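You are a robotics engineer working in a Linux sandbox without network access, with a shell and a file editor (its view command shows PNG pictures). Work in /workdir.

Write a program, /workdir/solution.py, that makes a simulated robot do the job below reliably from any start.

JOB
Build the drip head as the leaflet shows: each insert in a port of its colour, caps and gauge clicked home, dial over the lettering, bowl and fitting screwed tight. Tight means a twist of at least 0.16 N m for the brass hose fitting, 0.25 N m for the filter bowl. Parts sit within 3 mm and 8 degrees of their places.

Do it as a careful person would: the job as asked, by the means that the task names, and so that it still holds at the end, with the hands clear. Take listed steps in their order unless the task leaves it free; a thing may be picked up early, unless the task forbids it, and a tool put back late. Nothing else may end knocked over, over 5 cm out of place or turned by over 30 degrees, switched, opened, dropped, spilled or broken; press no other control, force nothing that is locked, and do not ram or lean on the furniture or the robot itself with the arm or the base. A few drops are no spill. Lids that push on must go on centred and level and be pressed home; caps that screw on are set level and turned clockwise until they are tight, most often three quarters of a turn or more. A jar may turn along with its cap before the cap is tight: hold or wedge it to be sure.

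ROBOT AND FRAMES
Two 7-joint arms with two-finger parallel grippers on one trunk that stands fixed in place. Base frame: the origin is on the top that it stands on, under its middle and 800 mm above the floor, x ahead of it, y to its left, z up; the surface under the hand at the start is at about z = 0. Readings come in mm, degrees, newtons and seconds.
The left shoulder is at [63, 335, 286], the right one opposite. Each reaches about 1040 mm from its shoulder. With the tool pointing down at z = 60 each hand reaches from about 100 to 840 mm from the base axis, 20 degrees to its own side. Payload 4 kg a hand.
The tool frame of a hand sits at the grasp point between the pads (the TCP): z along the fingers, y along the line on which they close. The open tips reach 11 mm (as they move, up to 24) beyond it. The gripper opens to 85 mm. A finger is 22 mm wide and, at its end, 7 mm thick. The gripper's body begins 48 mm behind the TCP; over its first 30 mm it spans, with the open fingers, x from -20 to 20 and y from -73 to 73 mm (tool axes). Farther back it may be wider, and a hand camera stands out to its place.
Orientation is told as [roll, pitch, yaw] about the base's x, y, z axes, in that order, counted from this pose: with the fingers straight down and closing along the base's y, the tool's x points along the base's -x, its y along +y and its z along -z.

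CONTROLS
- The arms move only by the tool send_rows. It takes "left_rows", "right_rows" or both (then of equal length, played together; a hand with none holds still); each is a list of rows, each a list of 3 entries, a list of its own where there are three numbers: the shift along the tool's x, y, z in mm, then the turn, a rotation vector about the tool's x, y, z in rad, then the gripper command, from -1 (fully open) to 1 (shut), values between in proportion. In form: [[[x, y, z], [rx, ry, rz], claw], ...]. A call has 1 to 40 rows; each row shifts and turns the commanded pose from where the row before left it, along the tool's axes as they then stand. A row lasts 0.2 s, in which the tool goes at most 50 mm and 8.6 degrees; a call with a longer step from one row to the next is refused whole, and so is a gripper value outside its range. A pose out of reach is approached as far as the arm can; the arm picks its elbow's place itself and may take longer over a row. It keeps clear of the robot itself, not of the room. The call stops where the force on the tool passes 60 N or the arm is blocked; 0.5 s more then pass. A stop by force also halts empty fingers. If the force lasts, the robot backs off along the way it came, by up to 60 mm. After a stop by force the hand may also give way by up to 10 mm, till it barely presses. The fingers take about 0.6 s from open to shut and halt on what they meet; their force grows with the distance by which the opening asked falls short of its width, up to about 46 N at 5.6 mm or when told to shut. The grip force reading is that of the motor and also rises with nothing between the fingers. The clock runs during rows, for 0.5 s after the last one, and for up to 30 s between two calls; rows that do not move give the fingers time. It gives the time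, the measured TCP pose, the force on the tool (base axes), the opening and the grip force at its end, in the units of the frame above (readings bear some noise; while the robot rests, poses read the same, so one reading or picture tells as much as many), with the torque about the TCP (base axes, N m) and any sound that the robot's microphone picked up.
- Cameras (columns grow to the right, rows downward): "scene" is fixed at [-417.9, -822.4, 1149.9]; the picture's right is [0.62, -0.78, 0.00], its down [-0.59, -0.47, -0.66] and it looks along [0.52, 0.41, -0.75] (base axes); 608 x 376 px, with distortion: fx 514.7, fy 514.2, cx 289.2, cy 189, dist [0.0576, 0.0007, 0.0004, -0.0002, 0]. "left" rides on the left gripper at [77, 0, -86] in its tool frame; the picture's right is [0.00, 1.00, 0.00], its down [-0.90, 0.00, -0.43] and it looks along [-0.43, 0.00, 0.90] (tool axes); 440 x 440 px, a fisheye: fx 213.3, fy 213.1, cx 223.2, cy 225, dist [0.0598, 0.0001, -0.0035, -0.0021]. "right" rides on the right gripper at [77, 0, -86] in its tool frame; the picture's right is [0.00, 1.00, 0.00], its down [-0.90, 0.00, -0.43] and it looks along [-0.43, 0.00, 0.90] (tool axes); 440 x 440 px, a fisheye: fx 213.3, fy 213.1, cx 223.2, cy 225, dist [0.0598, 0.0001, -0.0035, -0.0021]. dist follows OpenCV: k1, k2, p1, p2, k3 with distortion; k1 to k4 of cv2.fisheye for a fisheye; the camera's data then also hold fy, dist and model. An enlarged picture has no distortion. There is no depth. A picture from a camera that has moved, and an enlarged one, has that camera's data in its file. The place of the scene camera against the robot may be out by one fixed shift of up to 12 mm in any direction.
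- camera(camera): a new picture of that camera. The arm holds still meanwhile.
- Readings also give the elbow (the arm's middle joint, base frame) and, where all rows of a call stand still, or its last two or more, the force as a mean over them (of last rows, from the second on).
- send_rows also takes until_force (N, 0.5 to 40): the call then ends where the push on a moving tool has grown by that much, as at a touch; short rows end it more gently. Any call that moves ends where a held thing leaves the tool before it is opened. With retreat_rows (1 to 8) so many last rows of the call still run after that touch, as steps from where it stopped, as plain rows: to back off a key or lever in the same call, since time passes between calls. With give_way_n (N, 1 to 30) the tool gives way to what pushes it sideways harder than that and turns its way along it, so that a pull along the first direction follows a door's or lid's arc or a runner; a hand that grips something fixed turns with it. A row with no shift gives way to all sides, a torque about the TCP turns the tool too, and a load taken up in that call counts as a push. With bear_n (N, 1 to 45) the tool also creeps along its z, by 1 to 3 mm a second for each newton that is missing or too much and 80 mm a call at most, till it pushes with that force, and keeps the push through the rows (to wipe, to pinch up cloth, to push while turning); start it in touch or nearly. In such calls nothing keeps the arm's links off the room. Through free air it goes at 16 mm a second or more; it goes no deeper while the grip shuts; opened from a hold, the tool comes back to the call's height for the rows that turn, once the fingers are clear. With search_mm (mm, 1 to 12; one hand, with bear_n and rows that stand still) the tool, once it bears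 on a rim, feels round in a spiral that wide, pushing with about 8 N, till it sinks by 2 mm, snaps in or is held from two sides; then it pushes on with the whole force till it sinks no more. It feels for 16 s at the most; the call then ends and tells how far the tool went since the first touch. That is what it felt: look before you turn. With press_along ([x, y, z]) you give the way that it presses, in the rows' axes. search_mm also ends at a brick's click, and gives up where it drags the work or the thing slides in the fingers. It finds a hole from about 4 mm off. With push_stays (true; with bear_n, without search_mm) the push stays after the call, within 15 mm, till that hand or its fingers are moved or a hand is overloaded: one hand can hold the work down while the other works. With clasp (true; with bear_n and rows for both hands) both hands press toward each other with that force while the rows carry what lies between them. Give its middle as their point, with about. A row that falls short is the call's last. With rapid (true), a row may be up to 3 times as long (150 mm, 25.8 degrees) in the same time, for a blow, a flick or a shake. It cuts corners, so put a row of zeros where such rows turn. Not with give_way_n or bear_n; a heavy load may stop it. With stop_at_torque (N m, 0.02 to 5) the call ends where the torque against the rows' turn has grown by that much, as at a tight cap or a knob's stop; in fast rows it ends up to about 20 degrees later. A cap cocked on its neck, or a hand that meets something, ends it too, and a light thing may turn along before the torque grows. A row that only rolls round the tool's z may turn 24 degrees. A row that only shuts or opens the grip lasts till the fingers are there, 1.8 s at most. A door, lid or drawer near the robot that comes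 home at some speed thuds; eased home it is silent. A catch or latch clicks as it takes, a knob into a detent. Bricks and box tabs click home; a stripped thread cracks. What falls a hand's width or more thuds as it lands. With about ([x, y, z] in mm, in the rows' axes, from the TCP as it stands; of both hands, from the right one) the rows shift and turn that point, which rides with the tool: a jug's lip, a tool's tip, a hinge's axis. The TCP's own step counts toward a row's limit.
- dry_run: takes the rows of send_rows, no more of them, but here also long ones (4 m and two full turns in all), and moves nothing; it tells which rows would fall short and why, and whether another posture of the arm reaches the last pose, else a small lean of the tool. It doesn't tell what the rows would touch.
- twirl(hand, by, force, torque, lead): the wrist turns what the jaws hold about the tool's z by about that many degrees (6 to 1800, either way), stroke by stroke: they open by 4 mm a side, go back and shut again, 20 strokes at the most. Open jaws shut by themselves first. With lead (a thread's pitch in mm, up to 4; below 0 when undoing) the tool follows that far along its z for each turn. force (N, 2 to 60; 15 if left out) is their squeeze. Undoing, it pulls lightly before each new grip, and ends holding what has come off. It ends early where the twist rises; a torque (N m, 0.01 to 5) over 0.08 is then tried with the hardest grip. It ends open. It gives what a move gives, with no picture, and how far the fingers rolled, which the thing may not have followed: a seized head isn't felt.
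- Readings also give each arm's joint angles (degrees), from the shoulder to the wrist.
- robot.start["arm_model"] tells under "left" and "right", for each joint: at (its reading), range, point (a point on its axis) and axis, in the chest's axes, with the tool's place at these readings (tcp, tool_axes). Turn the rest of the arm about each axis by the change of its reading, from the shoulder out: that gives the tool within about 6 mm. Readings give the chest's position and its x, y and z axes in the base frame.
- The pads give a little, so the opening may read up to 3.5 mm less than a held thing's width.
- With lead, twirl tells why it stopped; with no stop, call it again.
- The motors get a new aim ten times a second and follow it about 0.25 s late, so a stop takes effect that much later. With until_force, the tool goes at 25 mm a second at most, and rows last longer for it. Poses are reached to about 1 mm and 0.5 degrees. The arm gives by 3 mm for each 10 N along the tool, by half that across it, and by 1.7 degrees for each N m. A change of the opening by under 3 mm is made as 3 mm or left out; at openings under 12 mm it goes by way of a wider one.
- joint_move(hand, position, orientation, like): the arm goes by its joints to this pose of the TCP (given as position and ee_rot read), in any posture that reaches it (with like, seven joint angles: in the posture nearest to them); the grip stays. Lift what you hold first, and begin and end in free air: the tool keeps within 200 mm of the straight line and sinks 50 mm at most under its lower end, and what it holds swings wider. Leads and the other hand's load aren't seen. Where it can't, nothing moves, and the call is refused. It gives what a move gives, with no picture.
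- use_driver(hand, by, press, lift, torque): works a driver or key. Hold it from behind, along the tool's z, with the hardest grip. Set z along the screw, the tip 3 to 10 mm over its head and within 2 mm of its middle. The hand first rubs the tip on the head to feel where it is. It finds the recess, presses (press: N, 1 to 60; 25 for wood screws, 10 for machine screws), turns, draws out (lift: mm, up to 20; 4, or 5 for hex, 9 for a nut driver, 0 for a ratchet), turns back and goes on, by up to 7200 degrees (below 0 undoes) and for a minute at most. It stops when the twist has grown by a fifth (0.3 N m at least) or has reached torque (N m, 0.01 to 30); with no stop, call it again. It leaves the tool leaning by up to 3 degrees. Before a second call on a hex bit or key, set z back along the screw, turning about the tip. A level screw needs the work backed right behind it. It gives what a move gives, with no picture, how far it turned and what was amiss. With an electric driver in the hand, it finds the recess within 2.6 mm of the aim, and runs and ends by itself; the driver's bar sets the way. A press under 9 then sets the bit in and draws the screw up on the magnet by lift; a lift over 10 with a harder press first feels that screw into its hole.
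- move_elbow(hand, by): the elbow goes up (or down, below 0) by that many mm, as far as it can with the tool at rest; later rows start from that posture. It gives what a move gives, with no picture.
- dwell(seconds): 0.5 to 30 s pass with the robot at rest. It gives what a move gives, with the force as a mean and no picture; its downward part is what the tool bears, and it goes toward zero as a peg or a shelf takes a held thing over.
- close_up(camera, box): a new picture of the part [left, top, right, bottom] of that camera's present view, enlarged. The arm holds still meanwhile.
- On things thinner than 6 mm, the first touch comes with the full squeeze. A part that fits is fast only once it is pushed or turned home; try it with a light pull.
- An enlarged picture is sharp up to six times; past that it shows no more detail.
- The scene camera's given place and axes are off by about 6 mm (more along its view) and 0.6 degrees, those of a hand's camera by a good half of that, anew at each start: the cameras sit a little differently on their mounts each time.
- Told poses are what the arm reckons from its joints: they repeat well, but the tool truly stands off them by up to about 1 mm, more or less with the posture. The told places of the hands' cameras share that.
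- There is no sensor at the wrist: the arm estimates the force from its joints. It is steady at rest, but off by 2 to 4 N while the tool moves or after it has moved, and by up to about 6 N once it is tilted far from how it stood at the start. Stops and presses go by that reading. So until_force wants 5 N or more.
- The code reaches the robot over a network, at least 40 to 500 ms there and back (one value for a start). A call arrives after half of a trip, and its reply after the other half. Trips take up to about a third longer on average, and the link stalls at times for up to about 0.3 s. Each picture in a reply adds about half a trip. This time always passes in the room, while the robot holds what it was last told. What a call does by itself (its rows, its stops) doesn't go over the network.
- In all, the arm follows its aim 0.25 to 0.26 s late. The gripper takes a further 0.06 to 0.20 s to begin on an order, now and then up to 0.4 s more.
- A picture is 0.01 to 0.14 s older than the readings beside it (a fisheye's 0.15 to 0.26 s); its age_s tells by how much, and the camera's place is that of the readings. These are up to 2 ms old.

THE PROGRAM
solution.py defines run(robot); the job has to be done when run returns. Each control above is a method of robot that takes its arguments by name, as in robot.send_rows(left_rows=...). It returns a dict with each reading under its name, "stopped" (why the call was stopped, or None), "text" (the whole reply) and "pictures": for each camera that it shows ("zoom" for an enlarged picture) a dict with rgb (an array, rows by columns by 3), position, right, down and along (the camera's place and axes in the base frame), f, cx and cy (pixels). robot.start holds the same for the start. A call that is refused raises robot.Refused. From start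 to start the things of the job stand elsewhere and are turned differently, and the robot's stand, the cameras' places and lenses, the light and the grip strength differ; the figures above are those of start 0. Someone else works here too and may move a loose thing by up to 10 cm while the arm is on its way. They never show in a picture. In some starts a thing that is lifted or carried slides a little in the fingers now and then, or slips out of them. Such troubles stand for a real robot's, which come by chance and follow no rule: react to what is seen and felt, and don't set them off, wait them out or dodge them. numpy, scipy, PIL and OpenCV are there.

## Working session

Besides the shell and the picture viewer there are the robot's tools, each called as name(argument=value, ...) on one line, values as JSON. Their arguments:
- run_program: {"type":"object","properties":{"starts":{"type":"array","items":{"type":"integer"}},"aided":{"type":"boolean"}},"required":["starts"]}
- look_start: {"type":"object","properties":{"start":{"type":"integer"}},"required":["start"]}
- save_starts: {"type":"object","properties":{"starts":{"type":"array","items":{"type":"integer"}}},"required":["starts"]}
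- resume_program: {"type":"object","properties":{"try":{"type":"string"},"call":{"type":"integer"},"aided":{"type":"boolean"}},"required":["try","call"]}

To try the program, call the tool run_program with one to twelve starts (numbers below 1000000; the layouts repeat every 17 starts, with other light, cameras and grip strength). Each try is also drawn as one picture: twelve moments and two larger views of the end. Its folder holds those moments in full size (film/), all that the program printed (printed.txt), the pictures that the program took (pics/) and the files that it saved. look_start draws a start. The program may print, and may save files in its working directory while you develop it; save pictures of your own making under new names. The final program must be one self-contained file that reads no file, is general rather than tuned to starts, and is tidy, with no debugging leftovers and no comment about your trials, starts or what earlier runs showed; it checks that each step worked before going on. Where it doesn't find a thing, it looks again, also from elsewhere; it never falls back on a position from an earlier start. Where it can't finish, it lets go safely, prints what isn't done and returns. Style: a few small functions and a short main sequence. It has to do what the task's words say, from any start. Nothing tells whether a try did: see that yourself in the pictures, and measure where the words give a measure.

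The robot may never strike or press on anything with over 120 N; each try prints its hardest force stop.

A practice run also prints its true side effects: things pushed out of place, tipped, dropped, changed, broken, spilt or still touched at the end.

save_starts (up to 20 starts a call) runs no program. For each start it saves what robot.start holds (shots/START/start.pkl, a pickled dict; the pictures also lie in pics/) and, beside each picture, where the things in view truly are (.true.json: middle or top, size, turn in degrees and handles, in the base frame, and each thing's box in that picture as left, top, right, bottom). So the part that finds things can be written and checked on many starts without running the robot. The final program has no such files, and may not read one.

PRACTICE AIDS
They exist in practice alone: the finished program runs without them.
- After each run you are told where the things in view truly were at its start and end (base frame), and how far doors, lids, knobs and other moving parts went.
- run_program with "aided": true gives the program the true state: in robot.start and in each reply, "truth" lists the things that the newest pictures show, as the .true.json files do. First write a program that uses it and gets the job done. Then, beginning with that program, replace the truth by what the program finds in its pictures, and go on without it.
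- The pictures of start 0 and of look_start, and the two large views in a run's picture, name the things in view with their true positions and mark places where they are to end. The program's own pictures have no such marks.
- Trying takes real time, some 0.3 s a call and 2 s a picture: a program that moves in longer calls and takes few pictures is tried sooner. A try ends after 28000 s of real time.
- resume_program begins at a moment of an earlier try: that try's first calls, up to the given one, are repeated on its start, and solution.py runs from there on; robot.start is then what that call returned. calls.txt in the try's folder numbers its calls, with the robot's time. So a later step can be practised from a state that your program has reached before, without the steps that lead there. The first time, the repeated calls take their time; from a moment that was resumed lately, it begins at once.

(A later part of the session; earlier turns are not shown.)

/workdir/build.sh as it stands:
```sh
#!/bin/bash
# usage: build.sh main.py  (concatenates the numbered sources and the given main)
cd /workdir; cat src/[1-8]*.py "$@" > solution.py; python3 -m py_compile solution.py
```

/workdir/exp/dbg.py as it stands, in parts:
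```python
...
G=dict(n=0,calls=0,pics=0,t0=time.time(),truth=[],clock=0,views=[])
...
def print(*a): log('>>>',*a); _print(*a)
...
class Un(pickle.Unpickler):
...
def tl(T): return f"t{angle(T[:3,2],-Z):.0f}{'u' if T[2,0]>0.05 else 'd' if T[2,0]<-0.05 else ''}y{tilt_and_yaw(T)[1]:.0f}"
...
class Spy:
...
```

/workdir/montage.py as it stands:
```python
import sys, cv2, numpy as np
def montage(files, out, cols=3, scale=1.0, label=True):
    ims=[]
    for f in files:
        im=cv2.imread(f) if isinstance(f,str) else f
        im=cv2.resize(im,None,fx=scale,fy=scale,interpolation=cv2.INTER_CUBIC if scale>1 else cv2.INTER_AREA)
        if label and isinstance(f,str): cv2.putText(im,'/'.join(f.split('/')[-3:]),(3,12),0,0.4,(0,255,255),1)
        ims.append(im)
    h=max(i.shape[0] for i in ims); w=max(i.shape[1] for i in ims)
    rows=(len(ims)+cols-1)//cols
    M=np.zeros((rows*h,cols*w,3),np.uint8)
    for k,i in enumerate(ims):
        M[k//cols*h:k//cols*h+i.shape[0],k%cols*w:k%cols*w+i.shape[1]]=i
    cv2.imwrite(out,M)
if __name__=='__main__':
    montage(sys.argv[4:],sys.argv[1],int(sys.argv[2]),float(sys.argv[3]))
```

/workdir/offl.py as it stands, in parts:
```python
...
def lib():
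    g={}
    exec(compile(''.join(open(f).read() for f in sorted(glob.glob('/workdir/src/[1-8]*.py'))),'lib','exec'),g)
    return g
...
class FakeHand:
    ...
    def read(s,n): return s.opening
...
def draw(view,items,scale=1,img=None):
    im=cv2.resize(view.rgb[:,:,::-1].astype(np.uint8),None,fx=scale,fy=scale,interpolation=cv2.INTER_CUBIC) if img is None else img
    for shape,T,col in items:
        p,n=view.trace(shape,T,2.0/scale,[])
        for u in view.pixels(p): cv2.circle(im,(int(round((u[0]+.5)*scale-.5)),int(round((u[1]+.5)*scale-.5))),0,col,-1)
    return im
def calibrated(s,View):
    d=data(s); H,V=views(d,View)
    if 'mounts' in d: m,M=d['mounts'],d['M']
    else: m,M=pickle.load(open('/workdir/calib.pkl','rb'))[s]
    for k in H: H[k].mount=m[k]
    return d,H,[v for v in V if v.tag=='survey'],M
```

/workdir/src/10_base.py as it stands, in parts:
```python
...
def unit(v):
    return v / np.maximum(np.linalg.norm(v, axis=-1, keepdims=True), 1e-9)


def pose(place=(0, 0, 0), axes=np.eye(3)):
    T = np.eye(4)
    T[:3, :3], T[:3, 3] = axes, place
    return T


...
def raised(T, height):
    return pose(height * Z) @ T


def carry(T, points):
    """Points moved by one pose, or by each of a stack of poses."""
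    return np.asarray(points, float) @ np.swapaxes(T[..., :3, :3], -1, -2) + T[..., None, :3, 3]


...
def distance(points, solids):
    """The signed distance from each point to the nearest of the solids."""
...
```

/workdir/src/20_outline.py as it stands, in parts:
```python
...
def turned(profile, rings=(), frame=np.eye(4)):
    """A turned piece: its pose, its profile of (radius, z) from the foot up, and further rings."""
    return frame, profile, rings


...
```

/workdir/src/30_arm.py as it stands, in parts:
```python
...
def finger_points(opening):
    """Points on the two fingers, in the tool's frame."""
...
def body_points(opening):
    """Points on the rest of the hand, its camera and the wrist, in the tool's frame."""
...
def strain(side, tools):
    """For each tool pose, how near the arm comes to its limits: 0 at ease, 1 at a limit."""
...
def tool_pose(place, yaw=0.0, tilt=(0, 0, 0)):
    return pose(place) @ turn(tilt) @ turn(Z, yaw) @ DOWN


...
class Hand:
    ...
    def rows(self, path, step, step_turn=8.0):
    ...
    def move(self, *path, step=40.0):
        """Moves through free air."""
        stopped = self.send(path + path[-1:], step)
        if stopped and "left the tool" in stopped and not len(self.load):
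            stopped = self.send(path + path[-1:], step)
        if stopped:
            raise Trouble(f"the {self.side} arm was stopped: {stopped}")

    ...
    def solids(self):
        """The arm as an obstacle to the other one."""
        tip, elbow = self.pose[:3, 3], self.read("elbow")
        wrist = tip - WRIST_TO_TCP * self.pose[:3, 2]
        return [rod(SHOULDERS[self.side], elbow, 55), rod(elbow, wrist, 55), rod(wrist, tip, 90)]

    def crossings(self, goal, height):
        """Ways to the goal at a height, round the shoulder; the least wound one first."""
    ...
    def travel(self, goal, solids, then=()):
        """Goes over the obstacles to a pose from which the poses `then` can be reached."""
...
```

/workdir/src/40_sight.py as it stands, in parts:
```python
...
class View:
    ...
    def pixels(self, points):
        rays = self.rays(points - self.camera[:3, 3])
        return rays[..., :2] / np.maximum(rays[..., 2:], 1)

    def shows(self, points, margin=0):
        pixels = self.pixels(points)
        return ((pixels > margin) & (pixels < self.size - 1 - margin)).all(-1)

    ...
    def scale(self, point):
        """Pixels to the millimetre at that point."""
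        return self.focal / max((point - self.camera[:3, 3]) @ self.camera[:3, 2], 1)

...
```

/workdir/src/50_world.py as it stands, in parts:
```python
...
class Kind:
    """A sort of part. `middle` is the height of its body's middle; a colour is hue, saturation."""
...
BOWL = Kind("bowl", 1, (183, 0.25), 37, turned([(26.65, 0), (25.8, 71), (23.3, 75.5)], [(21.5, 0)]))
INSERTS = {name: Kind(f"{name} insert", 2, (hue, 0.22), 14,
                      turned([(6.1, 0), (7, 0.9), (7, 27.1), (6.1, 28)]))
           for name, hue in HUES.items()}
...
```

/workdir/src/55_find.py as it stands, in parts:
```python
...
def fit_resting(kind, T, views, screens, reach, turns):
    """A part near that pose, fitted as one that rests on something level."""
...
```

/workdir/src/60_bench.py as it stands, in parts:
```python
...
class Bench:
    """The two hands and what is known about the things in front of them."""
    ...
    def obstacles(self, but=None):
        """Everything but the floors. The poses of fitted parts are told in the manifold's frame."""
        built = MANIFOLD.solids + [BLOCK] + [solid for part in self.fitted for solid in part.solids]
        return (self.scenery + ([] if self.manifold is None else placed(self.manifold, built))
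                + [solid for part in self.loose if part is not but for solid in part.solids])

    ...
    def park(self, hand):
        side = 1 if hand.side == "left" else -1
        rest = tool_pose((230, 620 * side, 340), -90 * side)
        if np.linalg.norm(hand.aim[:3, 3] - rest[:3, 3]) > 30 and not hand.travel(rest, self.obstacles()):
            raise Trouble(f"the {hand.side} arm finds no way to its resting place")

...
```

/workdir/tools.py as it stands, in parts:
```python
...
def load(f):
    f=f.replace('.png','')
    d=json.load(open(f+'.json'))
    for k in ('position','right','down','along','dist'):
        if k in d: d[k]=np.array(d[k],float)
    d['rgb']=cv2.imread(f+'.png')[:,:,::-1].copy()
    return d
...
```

View /workdir/v/a.png

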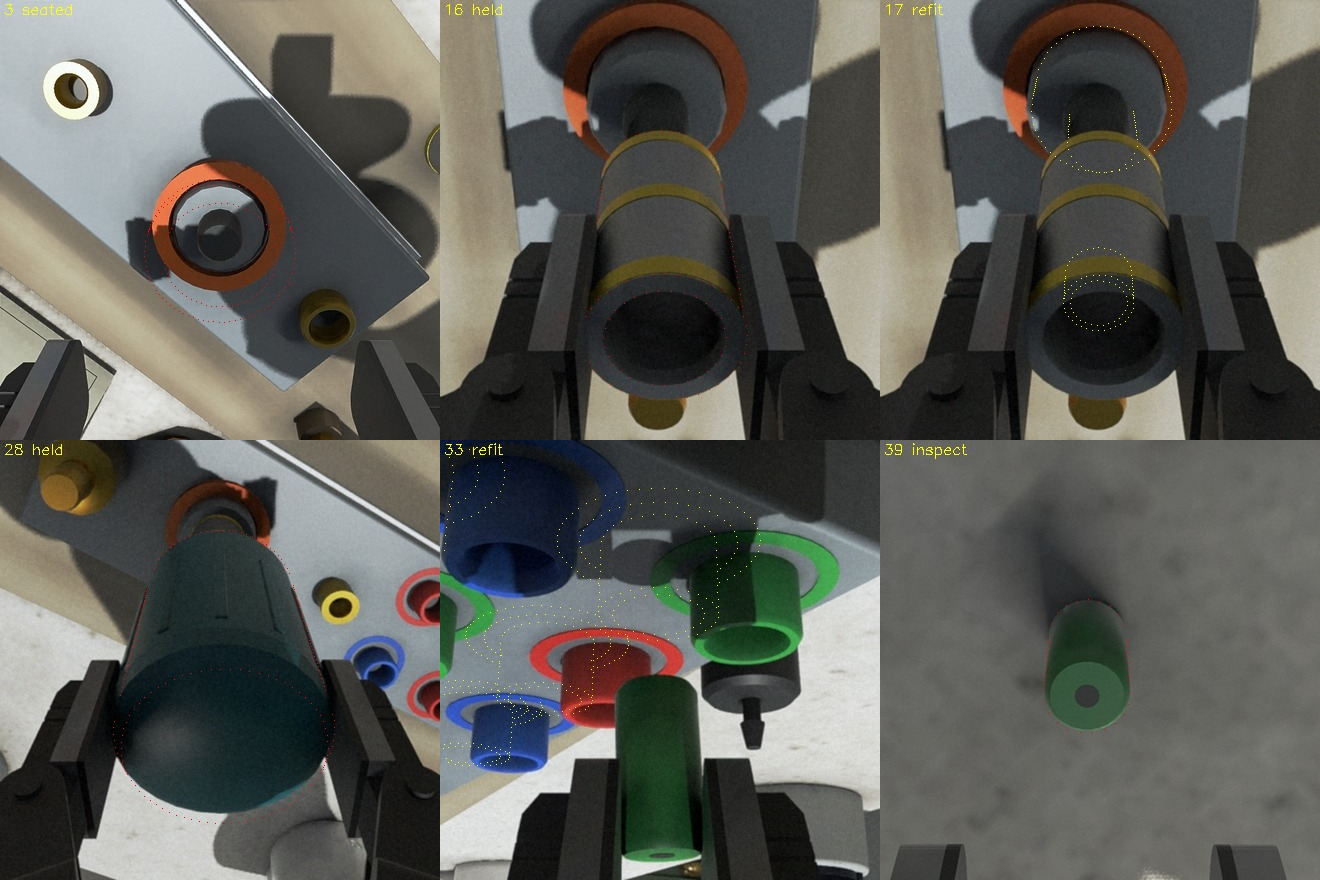

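```bash
cd /workdir && sed -n 19,200p runs/029_start9/log.txt | cut -c1-200 | head -70; ls runs/029_start9 | grep -v '^d0'; sed -n 330,345p runs/029_start0/calls.txt | cut -c1-200
```

```text
[103 172s 182r] ['green', 'red', 'blue', 'blue', 'green', 'red']
[103 172s 182r] SAVED 0
[107 214s 209r] seal [297.6 345.2  23.9] seat right cost 3.1 (#0, dry 0) t7uy-105 > t7uy-180 w26 r19
[108 214s 210r]   inspect 0.88 moved 0.5 err [-0.6 -0.3 -0.1] tilt 0 #1
[110 219s 214r]   feel False went 43.8/45 side [-0.1 -0.2 -0. ] F [-2.2 -0.7  1.4]
[115 228s 229r]   refit 0.86 by [ 0.8  0.1 -0. ] at [297.9 116.6  -0. ] yaw 0.10 #2
[121 235s 241r]   seated True [54.6 61.1 69.7 83.1 87.5 85.6 52.9] err [-1.1 -0.4 26.5] tilt 6 #3
[137 254s 274r]     ! None stopped in row 5 (right hand): the held thing left the tool; the commanded pose is now the measured one
[138 256s 276r]   press True rightt1y180 71.1:2 68.6:7 64.7:9 60.5:9 55.6:8 55.3:18 55.1:28 54.8:34 54.6:43 54.4:52 [-5.9 -6.5 51.9] err [-0.1 -0.4 -0. ] tilt 0
[138 256s 276r] DONE 1 seal
[140 262s 282r] strainer [239.1 383.   27. ] stand right cost 6.7 (#0, dry 0) t10uy-135 > t10uy-15 w16 r7
[141 262s 282r]   inspect 0.90 moved 0.7 err [-0.2 -0.3 -0. ] tilt 0 #4
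[143 267s 286r]   feel False went 45.9/45 side [ 0.6 -0.4  0. ] F [-2.3 -0.7  2.3]
[155 280s 305r]   held 0.74 slid [ 0.  -0.3  1.7] rot [ 0.1  0.2 -0. ] op 16.0 err [ 0.4  0.2 -1.5] tilt 0 #5
[159 286s 311r]   feel True went 10.5/16 side [ 0.1 -0.7  0. ] F [-0.5 -0.2  0.9]
[166 310s 331r] strainer [117.6 -80.6  14. ] seat left cost 3.2 (#0, dry 0) t0y180 > t0y105 w16 r7
[167 310s 332r]   inspect 0.74 moved 1.1 err [-0.1  0.1 -0. ] tilt 0 #6
[171 317s 337r]   feel False went 46.0/45 side [ 0.   0.2 -0. ] F [-1.2 -0.1  0.1]
[175 324s 344r]     ! None stopped in row 12 (left hand): the held thing left the tool; the commanded pose is now the measured one
[175 324s 344r] >>> Trying again: the left arm was stopped: stopped in row 12 (left hand): the held thing left the tool; the commanded pose is now the measured one.
[191 353s 368r]   found strainer [218.5  70.4  27. ] | 0.72 err [-0.5  0.4 -0. ] tilt 0
[193 362s 376r] strainer [218.5  70.4  27. ] seat left cost 2.9 (#0, dry 0) t0y0 > t0y-75 w16 r7
[194 362s 377r]   inspect 0.75 moved 0.3 err [-0.4  0.7 -0. ] tilt 0 #11
[198 369s 384r]   feel True went 40.0/45 side [-0.1 -0.3  0. ] F [-0.9  1.3  1. ]
[200 372s 388r] >>> Trying again: the fingers did not close on the strainer.
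[214 400s 412r]   found strainer [210.9  38.3  27. ] | 0.83 err [-0.1  0.3 -0. ] tilt 0
[216 414s 423r] strainer [210.9  38.3  27. ] seat left cost 2.9 (#0, dry 0) t0y-180 > t0y105 w16 r7
[217 414s 424r]   inspect 0.71 moved 0.1 err [-0.1  0.4 -0. ] tilt 0 #16
[221 421s 429r]   feel False went 44.9/45 side [ 0.4 -0.1  0. ] F [-0.5  0.7  1.2]
[225 426s 436r]     ! thud stopped in row 6 (left hand): the held thing left the tool; the commanded pose is now the measured one
[225 426s 436r] >>> Trying again: the left arm was stopped: stopped in row 6 (left hand): the held thing left the tool; the commanded pose is now the measured one.
[241 452s 459r]   found strainer [244.9 225.2  27. ] | 0.43 err [191.9 204.2  19. ] tilt 90
[246 473s 475r] strainer [244.9 225.2  27. ] seat right cost 3.9 (#0, dry 0) t0y120 > t0y-75 w16 r7
[247 473s 476r]   inspect 0.22 moved -1.0 err [197.6 206.4  19. ] tilt 90 #21
[247 473s 476r] >>> Trying again: the strainer is not where it was seen.
[308 566s 591r]   found blue insert [ 286.7 -226.2   27. ] | 0.83 err [-0.3  0.8 -0. ] tilt 0
[308 566s 591r]   found red insert [ 177. -332.   14.] | 0.81 err [ 0. -1. -0.] tilt 0
[308 566s 591r]   found green insert [ 209.8 -111.    27. ] | 0.80 err [ 0.8 -0.   0. ] tilt 0
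[308 566s 591r]   found blue insert [ 371.8 -145.8   27. ] | 0.74 err [-0.2  0.2 -0. ] tilt 0
[308 566s 591r]   found bowl [286.3 427.4  26.7] _ 0.69 
[308 566s 591r]   found fitting [230.5 453.8  16.7] _ 0.66 err [-0.1  0.2 -0.3] tilt 90
[308 566s 591r]   found red insert [ 259.2 -328.     7. ] _ 0.61 err [ 0.2 -1.   0. ] tilt 90
[308 566s 591r]   found green insert [225.5 -42.6  27. ] | 0.59 err [-1.5 -0.6 -0. ] tilt 0
[308 566s 591r]   found screen [279.1 283.   38. ] | 0.79 err [-0.9 -0.   0. ] tilt 0
[308 566s 591r]   found cap [112.3 211.3  14. ] _ 0.70 err [ 0.2 -0.2  0.1] tilt 90
[308 566s 591r]   found cap [ 150.8 -283.2   14. ] _ 0.69 err [ 0.6 -0.8 -0. ] tilt 90
[308 566s 591r]   found cap [ 472.7 -370.4   14. ] _ 0.66 err [-0.6  0.  -0. ] tilt 90
[308 566s 591r]   found cap [ 165.6 -234.5   14. ] _ 0.66 err [-0.6 -1.3 -1. ] tilt 86
[308 566s 591r]   found gauge [222.2 264.8  23. ] _ 0.66 
[308 566s 591r]   found cap [208.1 133.9  27. ] _ 0.63 err [ 0.3  0.7 -0. ] tilt 90
[308 566s 591r]   found cap [ 292.5 -175.2   26.8] _ 0.59 err [ 0.2 -0.8 -0.2] tilt 90
[308 566s 591r]   found strainer [52.8 20.2  8. ] _ 0.62 err [-0.2 -0.8 -0. ] tilt 90
[308 566s 592r]   noway 0 0 right hand would fall short: row 1, 2, 8, 9, 10, 11, 12 (row 1: joint 4 at its end (1 is at the shoulder); short by 90.0 mm and 0.0 degrees; another posture of the arm reac
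[308 566s 592r] >>> Trying again: neither hand gets at the strainer.
[368 682s 721r]   found red insert [ 177.2 -331.8   14. ] | 0.83 err [ 0.2 -0.8 -0. ] tilt 0
[368 682s 721r]   found blue insert [ 371.9 -145.6   27. ] | 0.80 err [-0.1  0.4 -0. ] tilt 0
[368 682s 721r]   found blue insert [ 287.  -228.1   27. ] | 0.79 err [ 0.  -1.1 -0. ] tilt 0
[368 682s 721r]   found red insert [ 259.5 -327.6    7. ] _ 0.73 err [ 0.5 -0.6 -0. ] tilt 90
[368 682s 721r]   found bowl [285.8 428.   26.7] _ 0.70 
[368 682s 721r]   found green insert [ 208.8 -112.    27. ] | 0.68 err [-0.2 -1.  -0. ] tilt 0
[368 682s 721r]   found green insert [226.6 -42.8  27. ] | 0.67 err [-0.4 -0.8 -0. ] tilt 0
[368 682s 721r]   found fitting [230.  453.3  16.7] _ 0.62 err [-0.4 -0.2 -0.3] tilt 90
[368 682s 721r]   found screen [279.5 283.1  38. ] | 0.86 err [-0.5  0.1  0. ] tilt 0
[368 682s 721r]   found cap [112.1 211.   14. ] _ 0.71 err [ 0.1 -0.4  0.1] tilt 90
[368 682s 721r]   found cap [ 472.7 -370.5   14. ] _ 0.69 err [-0.6 -0.   0.1] tilt 90
[368 682s 721r]   found cap [ 165.8 -234.5   14. ] _ 0.68 err [-0.4 -1.3 -1. ] tilt 86
[368 682s 721r]   found gauge [219.9 264.2  23. ] _ 0.62 
[368 682s 721r]   found cap [ 151.8 -283.2   14. ] _ 0.60 err [ 2.1 -1.   0. ] tilt 90
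[368 682s 721r]   found cap [ 292.4 -175.4   27. ] _ 0.59 err [ 0.  -0.9 -0.1] tilt 90
[368 682s 721r]   found cap [224.8 131.2  29.5] | 0.38 err [21.8  3.2  9.5] tilt 90
calls.txt
film
film.png
log.txt
pics
printed.txt
solution.py
state00.pkl
state01.pkl
330 782.5 s dry_run
331 789.4 s send_rows
332 789.6 s close_up
333 791.0 s send_rows
334 792.0 s send_rows
335 793.1 s send_rows
336 796.4 s send_rows
337 798.1 s send_rows
338 800.0 s send_rows
339 800.3 s dry_run
340 800.6 s dry_run
341 800.8 s dry_run
342 801.1 s dry_run
343 801.4 s dry_run
344 801.7 s dry_run
345 802.0 s dry_run
```

```bash
cd /workdir && cat offl.py | head -40; cat > exp/e30.py <<'EOF'
def run(robot):
    G['robot']=robot=Spy(robot)
    _,_,_,d=Un(open('/workdir/runs/029_start0/state05.pkl','rb')).load()
    b=Bench(robot); hs=b.hands; b.__dict__.update(d); b.hands=hs
    b.loose=[p for p in b.loose if p.kind is not INSERTS['green']]
    L,R=hs
    for h in hs: h.move(raised(h.aim,360-h.aim[2,3]))
    L.asked=14
    print(b.travel(L,tool_pose((119,-201,150),135)))
    L.move(tool_pose((119,-201,100),135))
    print('R',R.read('elbow'),R.pose[:3,3],R.read('joint angles'),'L',L.read('elbow'),L.read('joint angles'))
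    sol=b.obstacles()+b.floors+R.solids()
    for yaw in (-135,45):
      goal=tool_pose((273,-306,112),yaw)
      for height in (100,150,200,260):
        for path in L.crossings(goal,height):
            stops=[L.aim]+path
            tools=np.array([pose((1-t)*a[:3,3]+t*c[:3,3],c[:3,:3]) for a,c in zip(stops,path) for t in (.25,.5,.75,1)])
            pts=carry(tools,np.vstack([finger_points(14)[::4],body_points(14)]))
            g=[distance(pts,[s]).min() for s in sol]
            t=robot.dry_run(left_rows=L.rows(path,4000,170))['text']
            print(yaw,height,'gap %.0f by %d/%d'%(min(g),np.argmin(g),len(sol)),t[:230])
    b.park(L)
    for h in (R,L):
      s=1 if h is L else -1
      print(b.travel(h,tool_pose((250,0,200),0)))
      for x,y,tilt,yaw in ((57,0,60,0),(57,0,60,180),(57,0,45,180),(65,0,60,0),(80,0,45,0),(80,0,30,0),(100,0,30,0),(100,0,0,180),(40,45*s,45,0),(0,60*s,45,0),(0,150*s,30,0),(-100,100*s,30,0),(60,270*s,45,0),(115,330*s,45,0)):
        out=unit(np.array([x,y,0.])) if abs(y)<200 else unit(np.array([x-60,y-330*s,0.]))
        T=tool_pose((x,y,25),yaw+np.degrees(np.arctan2(out[1],out[0]))+180,np.cross(Z,out)*tilt)
        path=next(h.crossings(T@pose(-70*Z),150))+[T]
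        t=robot.dry_run(**{h.side+'_rows':h.rows(path,4000,170)})['text']
        print(h.side,x,y,tilt,yaw,tl(T),'strain %.1f'%strain(h.side,T),t[:220])
      b.park(h)
EOF
echo "RESUME=None; ONLY=[]" > /tmp/cfg.py; ./build.sh /tmp/cfg.py exp/dbg.py exp/e30.py
```

```text
import pickle,glob,sys,numpy as np,cv2,types
from montage import montage
def lib():
    g={}
    exec(compile(''.join(open(f).read() for f in sorted(glob.glob('/workdir/src/[1-8]*.py'))),'lib','exec'),g)
    return g
def data(s):
    return pickle.load(open(sorted(glob.glob(f'/workdir/runs/*_start{s}/data.pkl'))[-1],'rb'))
class FakeHand:
    def __init__(s,side): s.side=side; s.mount=np.eye(4)
    def read(s,n): return s.opening
def views(d,View):
    H={s:FakeHand(s) for s in ('left','right')}; out=[]
    for v in d['views']:
        h=H[v['side']]; h.pose=v['pose']; h.opening=v['opening']
        w=View(v['pic'],h); w.tag=v['tag']; w.tool=v['pose']; w.truth=v['truth']; out.append(w)
    return H,out
def draw(view,items,scale=1,img=None):
    im=cv2.resize(view.rgb[:,:,::-1].astype(np.uint8),None,fx=scale,fy=scale,interpolation=cv2.INTER_CUBIC) if img is None else img
    for shape,T,col in items:
        p,n=view.trace(shape,T,2.0/scale,[])
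        for u in view.pixels(p): cv2.circle(im,(int(round((u[0]+.5)*scale-.5)),int(round((u[1]+.5)*scale-.5))),0,col,-1)
    return im
def calibrated(s,View):
    d=data(s); H,V=views(d,View)
    if 'mounts' in d: m,M=d['mounts'],d['M']
    else: m,M=pickle.load(open('/workdir/calib.pkl','rb'))[s]
    for k in H: H[k].mount=m[k]
    return d,H,[v for v in V if v.tag=='survey'],M
```

run_program(starts=[0], aided=true)

```text
start 0: the program ran to its end; ended at 72 s after 65 calls; force stops 0; side effects: none; picture: runs/030_start0/film.png
truly, at the start (base frame, mm): red flow insert middle [249.0, -427.0, 27.0], turned -33.0 degrees; green flow insert middle [190.0, -524.0, 14.0], turned -43.0 degrees; blue flow insert middle [400.0, -368.0, 27.0], turned 155.0 degrees; blue flow insert middle [288.0, -469.0, 27.0], turned -151.0 degrees; red flow insert middle [213.0, -480.0, 27.0], turned 80.0 degrees; green flow insert middle [379.0, -540.0, 7.0], turned -179.0 degrees; inlet strainer middle [244.0, 93.0, 27.0], turned -161.0 degrees; orange seal middle [298.0, 145.0, 24.0], turned -90.0 degrees; filter screen middle [203.0, -18.0, 38.0], turned -13.0 degrees; barbed cap middle [108.0, -423.0, 14.0], turned 23.0 degrees; barbed cap middle [205.0, -243.0, 37.0], turned -90.0 degrees; barbed cap middle [256.0, -386.0, 27.0], turned -13.0 degrees; barbed cap middle [181.0, -563.0, 14.0], turned 58.0 degrees; barbed cap middle [165.0, -466.0, 15.0], turned -102.0 degrees; barbed cap middle [141.0, -515.0, 14.0], turned 8.0 degrees; brass hose fitting middle [167.0, 206.0, 17.0], turned -72.0 degrees
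truly, at the end (base frame, mm): red flow insert middle [249.0, -427.0, 27.0], turned -33.0 degrees; green flow insert middle [190.0, -524.0, 14.0], turned -43.0 degrees; blue flow insert middle [400.0, -368.0, 27.0], turned 155.0 degrees; blue flow insert middle [288.0, -469.0, 27.0], turned -151.0 degrees; red flow insert middle [213.0, -480.0, 27.0], turned 80.0 degrees; green flow insert middle [379.0, -540.0, 7.0], turned -179.0 degrees; inlet strainer middle [244.0, 93.0, 27.0], turned -161.0 degrees; orange seal middle [298.0, 145.0, 24.0], turned -90.0 degrees; filter screen middle [203.0, -18.0, 38.0], turned -13.0 degrees; barbed cap middle [108.0, -423.0, 14.0], turned 23.0 degrees; barbed cap middle [205.0, -243.0, 37.0], turned -90.0 degrees; barbed cap middle [256.0, -386.0, 27.0], turned -13.0 degrees; barbed cap middle [181.0, -563.0, 14.0], turned 58.0 degrees; barbed cap middle [165.0, -466.0, 15.0], turned -102.0 degrees; barbed cap middle [141.0, -515.0, 14.0], turned 8.0 degrees; brass hose fitting middle [167.0, 206.0, 17.0], turned -72.0 degrees
 body; short by 26.0 mm and 4.0 degrees; another posture of the arm reaches the last pose)
right 60 -270 45 0 t45dy-90 strain 0.4 every row is in reach
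right 115 -330 45 0 t45dy180 strain 0.5 every row is in reach
True
left 57 0 60 0 t60dy180 strain -0.0 left hand would fall short: row 11 (row 11: the arm would meet the robot's body; short by 26.0 mm and 0.0 degrees; no clear posture reaches the last pose from here)
left 57 0 60 180 t60uy-0 strain -0.0 left hand would fall short: row 11 (row 11: the arm would meet the robot's body; short by 26.0 mm and 0.0 degrees; no clear posture reaches the last pose from here)
left 57 0 45 180 t45uy-0 strain -0.0 left hand would fall short: row 11 (row 11: the arm would meet the robot's body; short by 31.0 mm and 0.0 degrees; no clear posture reaches the last pose from here)
left 65 0 60 0 t60dy180 strain -0.0 left hand would fall short: row 11 (row 11: the arm would meet the robot's body; short by 18.0 mm and 0.0 degrees; no clear posture reaches the last pose from here; it does with the tool turned by [0.0, -15.0, 0.0] degre
left 80 0 45 0 t45dy180 strain -0.0 every row is in reach
left 80 0 30 0 t30dy180 strain -0.0 every row is in reach
left 100 0 30 0 t30dy180 strain -0.0 every row is in reach
left 100 0 0 180 t0y-0 strain -0.0 left hand would fall short: row 11 (row 11: the arm would meet the robot's body; short by 35.0 mm and 0.0 degrees; no clear posture reaches the last pose from here; it does with the tool turned by [-11.0, 11.0, 0.0] degr
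left 40 45 45 0 t45dy-132 strain 2.4 left hand would fall short: row 8, 9, 10, 11 (row 8: joint 4 at its end (1 is at the shoulder); short by 8.0 mm and 9.0 degrees; no clear posture reaches the last pose from here)
left 0 60 45 0 t45dy-90 strain 4.2 left hand would fall short: row 5, 6, 7, 8, 9, 10, 11 (row 5: joint 4, 7 at its end (1 is at the shoulder); short by 7.0 mm and 2.0 degrees; no clear posture reaches the last pose from here)
left 0 150 30 0 t30dy-90 strain 4.7 left hand would fall short: row 5, 6, 7, 8, 9, 10, 11 (row 5: joint 4 at its end (1 is at the shoulder); short by 9.0 mm and 3.0 degrees; no clear posture reaches the last pose from here)
left -100 100 30 0 t30dy-45 strain 4.0 every row is in reach
left 60 270 45 0 t45dy90 strain 0.4 every row is in reach
left 115 330 45 0 t45dy180 strain 0.5 left hand would fall short: row 11 (row 11: the arm would meet the robot's body; short by 39.0 mm and 0.0 degrees; no clear posture reaches the last pose from here)
```

```bash
cd /workdir && head -34 runs/030_start0/printed.txt | cut -c1-260
```

```text
True
R [  75.  -350.8  705.9] [ 229.6 -619.7  340.3] [-40.8   3.1  20.5  97.3  -1.2  79.6 -28.6] L [ 85.1  49.1 598.1] [ 86.   42.1   4.3  84.8  -3.6  53.2 -35.5]
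-135 100 gap 22 by 6/92 every row is in reach
-135 100 gap -12 by 6/92 left hand would fall short: row 3, 4, 5, 6, 7, 8 (row 3: the arm would meet the other arm; short by 24.0 mm and 34.0 degrees; another posture of the arm reaches the last pose)
-135 150 gap 9 by 6/92 every row is in reach
-135 150 gap -23 by 6/92 left hand would fall short: row 2, 3, 4, 5, 6, 7 (row 2: the arm would meet the other arm; short by 6.0 mm and 9.0 degrees; another posture of the arm reaches the last pose)
-135 200 gap 8 by 6/92 every row is in reach
-135 200 gap -23 by 6/92 left hand would fall short: row 3, 4, 5, 6, 7, 8 (row 3: the arm would meet the other arm; short by 10.0 mm and 14.0 degrees; another posture of the arm reaches the last pose)
-135 260 gap 8 by 6/92 every row is in reach
-135 260 gap -11 by 89/92 left hand would fall short: row 8, 9, 10 (row 8: joint 7 at its end (1 is at the shoulder); short by 8.0 mm and 11.0 degrees; another posture of the arm reaches the last pose)
45 100 gap 9 by 6/92 every row is in reach
45 100 gap 20 by 6/92 left hand would fall short: row 7, 8, 9, 10 (row 7: joint 7 at its end (1 is at the shoulder); short by 15.0 mm and 22.0 degrees; another posture of the arm reaches the last pose)
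45 150 gap 9 by 6/92 every row is in reach
45 150 gap 10 by 6/92 left hand would fall short: row 7, 8, 9, 10 (row 7: joint 7 at its end (1 is at the shoulder); short by 16.0 mm and 22.0 degrees; another posture of the arm reaches the last pose)
45 200 gap 9 by 6/92 every row is in reach
45 200 gap 9 by 6/92 left hand would fall short: row 7, 8, 9, 10 (row 7: joint 7 at its end (1 is at the shoulder); short by 17.0 mm and 25.0 degrees; another posture of the arm reaches the last pose)
45 260 gap 9 by 6/92 every row is in reach
45 260 gap 9 by 6/92 left hand would fall short: row 7, 8, 9, 10 (row 7: joint 6, 7 at its end (1 is at the shoulder); short by 20.0 mm and 28.0 degrees; another posture of the arm reaches the last pose)
True
right 57 0 60 0 t60dy180 strain -0.0 every row is in reach
right 57 0 60 180 t60uy-0 strain -0.0 every row is in reach
right 57 0 45 180 t45uy-0 strain -0.0 every row is in reach
right 65 0 60 0 t60dy180 strain -0.0 every row is in reach
right 80 0 45 0 t45dy180 strain -0.0 every row is in reach
right 80 0 30 0 t30dy180 strain -0.0 every row is in reach
right 100 0 30 0 t30dy180 strain -0.0 every row is in reach
right 100 0 0 180 t0y-0 strain -0.0 right hand would fall short: row 11 (row 11: the arm would meet the robot's body; short by 32.0 mm and 0.0 degrees; no clear posture reaches the last pose from here; it does with the tool turned by [-11.0, 11.0, 0.0] deg
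right 40 -45 45 0 t45dy132 strain 2.4 right hand would fall short: row 8, 9, 10, 11 (row 8: joint 4 at its end (1 is at the shoulder); short by 8.0 mm and 9.0 degrees; no clear posture reaches the last pose from here; it does with the tool turned by [-13.0, 
right 0 -60 45 0 t45dy90 strain 4.2 right hand would fall short: row 5, 6, 7, 8, 9, 10, 11 (row 5: joint 4 at its end (1 is at the shoulder); short by 6.0 mm and 2.0 degrees; no clear posture reaches the last pose from here; it does with the tool turned by
right 0 -150 30 0 t30dy90 strain 4.7 right hand would fall short: row 6, 7, 8, 9, 10, 11 (row 6: joint 4 at its end (1 is at the shoulder); short by 37.0 mm and 11.0 degrees; no clear posture reaches the last pose from here)
right -100 -100 30 0 t30dy45 strain 4.0 right hand would fall short: row 6, 7, 8, 9, 10, 11 (row 6: the arm would meet the robot's body; short by 26.0 mm and 4.0 degrees; another posture of the arm reaches the last pose)
right 60 -270 45 0 t45dy-90 strain 0.4 every row is in reach
right 115 -330 45 0 t45dy180 strain 0.5 every row is in reach
True
```

```bash
cd /workdir && cat > d7.py <<'EOF'
from offl import *
g=lib(); globals().update(g)
import pickle
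ims=[]
for s in (9,0,3,6):
    d,H,V,M=calibrated(s,View)
    f=pickle.load(open(f'found{s}.pkl','rb'))
    f=f if isinstance(f,list) else f[0]
    for p in f:
        if p[0]=='bowl':
            T=p[1]; c=carry(T,[37*Z])[0]
            vs=sorted([v for v in V if v.shows(c,40)],key=lambda v:-v.scale(c))[:3]
            print(s,c,T[2,2],len(vs))
            for v in vs[:2]:
                u=v.pixels(c).astype(int); im=draw(v,[(BOWL.shape,T,(0,0,255))],3)
                im=cv2.copyMakeBorder(im,200,200,200,200,0)
                ims.append(im[u[1]*3:u[1]*3+400,u[0]*3:u[0]*3+400])
while len(ims)%4: ims.append(ims[0]*0)
cv2.imwrite('v/a.png',np.vstack([np.hstack(ims[i:i+4]) for i in range(0,len(ims),4)]))
EOF
python3 d7.py; python3 -c "
import pickle;f=pickle.load(open('/workdir/found0.pkl','rb'));print(type(f),str(f)[:300])"
```

```text
9 [285.90272168 427.89951144  26.73542243] 0.020881309766058367 3
0 [373.55177253 149.36146379  50.050085  ] 0.9999980045496246 1
3 [373.95103048 155.70866789  49.98772827] 0.9999978859296309 1
6 [ 146.59725692 -136.0805341    26.60709291] 0.02908663801681917 2
<class 'list'> [('seal', array([[ 9.99999972e-01, -8.20878270e-05, -2.22728860e-04,
         2.98388573e+02],
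       [ 8.20011907e-05,  9.99999921e-01, -3.88957944e-04,
         1.45256870e+02],
       [ 2.22760771e-04,  3.88939669e-04,  9.99999900e-01,
         2.10223742e+01],
       [ 0.00000000e+00,  0.0000000
```

View /workdir/v/a.png

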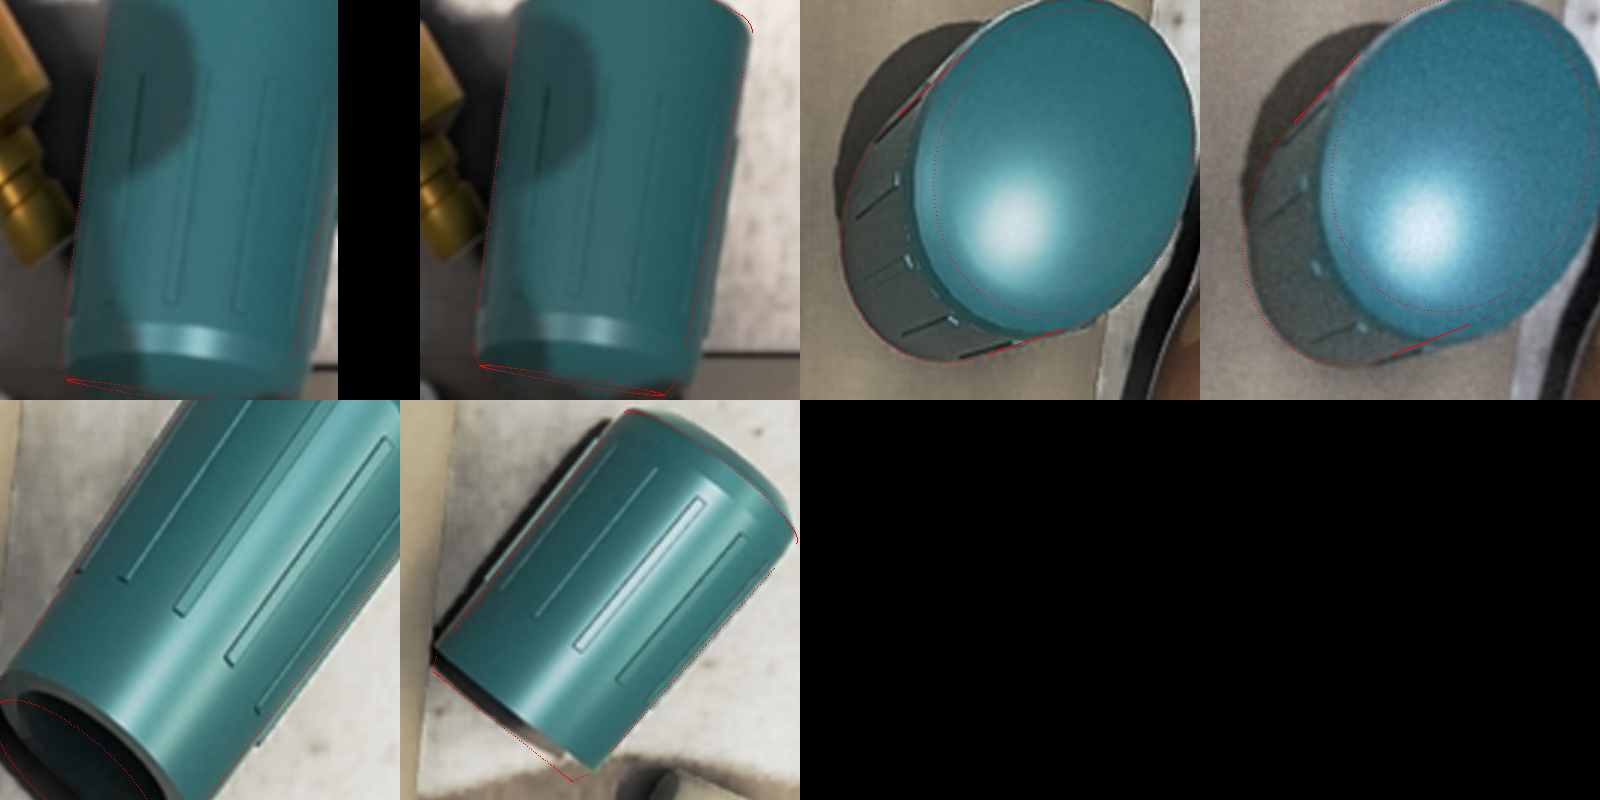

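```bash
cd /workdir && cat > d8.py <<'EOF'
from offl import *
g=lib(); globals().update(g)
import pickle
S=[]
for s in (9,0,3,6,1,2,4,5):
    d,H,V,M=calibrated(s,View)
    for p in pickle.load(open(f'found{s}.pkl','rb')):
        if p[0]=='bowl':
            T=p[1]; c=carry(T,[37*Z])[0]
            S.append((s,T,[v for v in V if v.shows(c,20)]))
def mk(r0,r1,z1): return Kind("bowl",1,(183,.25),37,turned([(r0,0),(r0,z1-5),(r1,z1),(17,z1+.6*(75-z1)),(8,74.7)],[(21.5,0),(r1,z1)]))
for a in [None,(26.3,25,70),(26.3,25,68.5),(26.3,25,71),(26,25,70),(26,24.3,70),(26.6,25,70),(26.3,25.6,70)]:
    K=mk(*a) if a else BOWL
    sc=[fit_resting(K,T,V,[],5,(0,)).score for s,T,V in S]
    print(a,np.round(sc,2),round(np.mean(sc),3))
EOF
python3 d8.py
```

```text
None [0.69 0.68 0.64 0.7  0.65 0.65 0.7  0.72] 0.677
(26.3, 25, 70) [0.65 0.66 0.63 0.76 0.69 0.58 0.73 0.78] 0.684
(26.3, 25, 68.5) [0.63 0.67 0.6  0.64 0.66 0.52 0.63 0.76] 0.641
(26.3, 25, 71) [0.65 0.7  0.64 0.8  0.72 0.61 0.76 0.78] 0.707
(26, 25, 70) [0.65 0.63 0.63 0.76 0.7  0.58 0.69 0.74] 0.672
(26, 24.3, 70) [0.65 0.63 0.57 0.75 0.62 0.56 0.64 0.67] 0.636
(26.6, 25, 70) [0.65 0.67 0.64 0.76 0.7  0.58 0.75 0.78] 0.693
(26.3, 25.6, 70) [0.55 0.8  0.66 0.78 0.79 0.59 0.82 0.83] 0.727
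```

```bash
cd /workdir && sed -i 's/^for a in \[None.*/for a in [(26.3,25.6,71),(26.3,26,70),(26.3,26,71),(26.6,26,70),(26.6,25.6,71),(26.6,26,71),(26.6,26,72),(26.6,26.4,70.5)]:/' d8.py && python3 d8.py
```

```text
(26.3, 25.6, 71) [0.62 0.82 0.71 0.81 0.8  0.61 0.82 0.81] 0.751
(26.3, 26, 70) [0.56 0.8  0.78 0.79 0.8  0.59 0.81 0.83] 0.746
(26.3, 26, 71) [0.63 0.81 0.79 0.81 0.8  0.62 0.82 0.81] 0.76
(26.6, 26, 70) [0.57 0.81 0.79 0.78 0.81 0.6  0.81 0.85] 0.754
(26.6, 25.6, 71) [0.63 0.82 0.72 0.8  0.81 0.62 0.82 0.84] 0.757
(26.6, 26, 71) [0.64 0.81 0.8  0.79 0.81 0.62 0.82 0.84] 0.767
(26.6, 26, 72) [0.67 0.81 0.82 0.75 0.8  0.62 0.82 0.8 ] 0.762
(26.6, 26.4, 70.5) [0.61 0.78 0.81 0.8  0.78 0.61 0.78 0.83] 0.75
```

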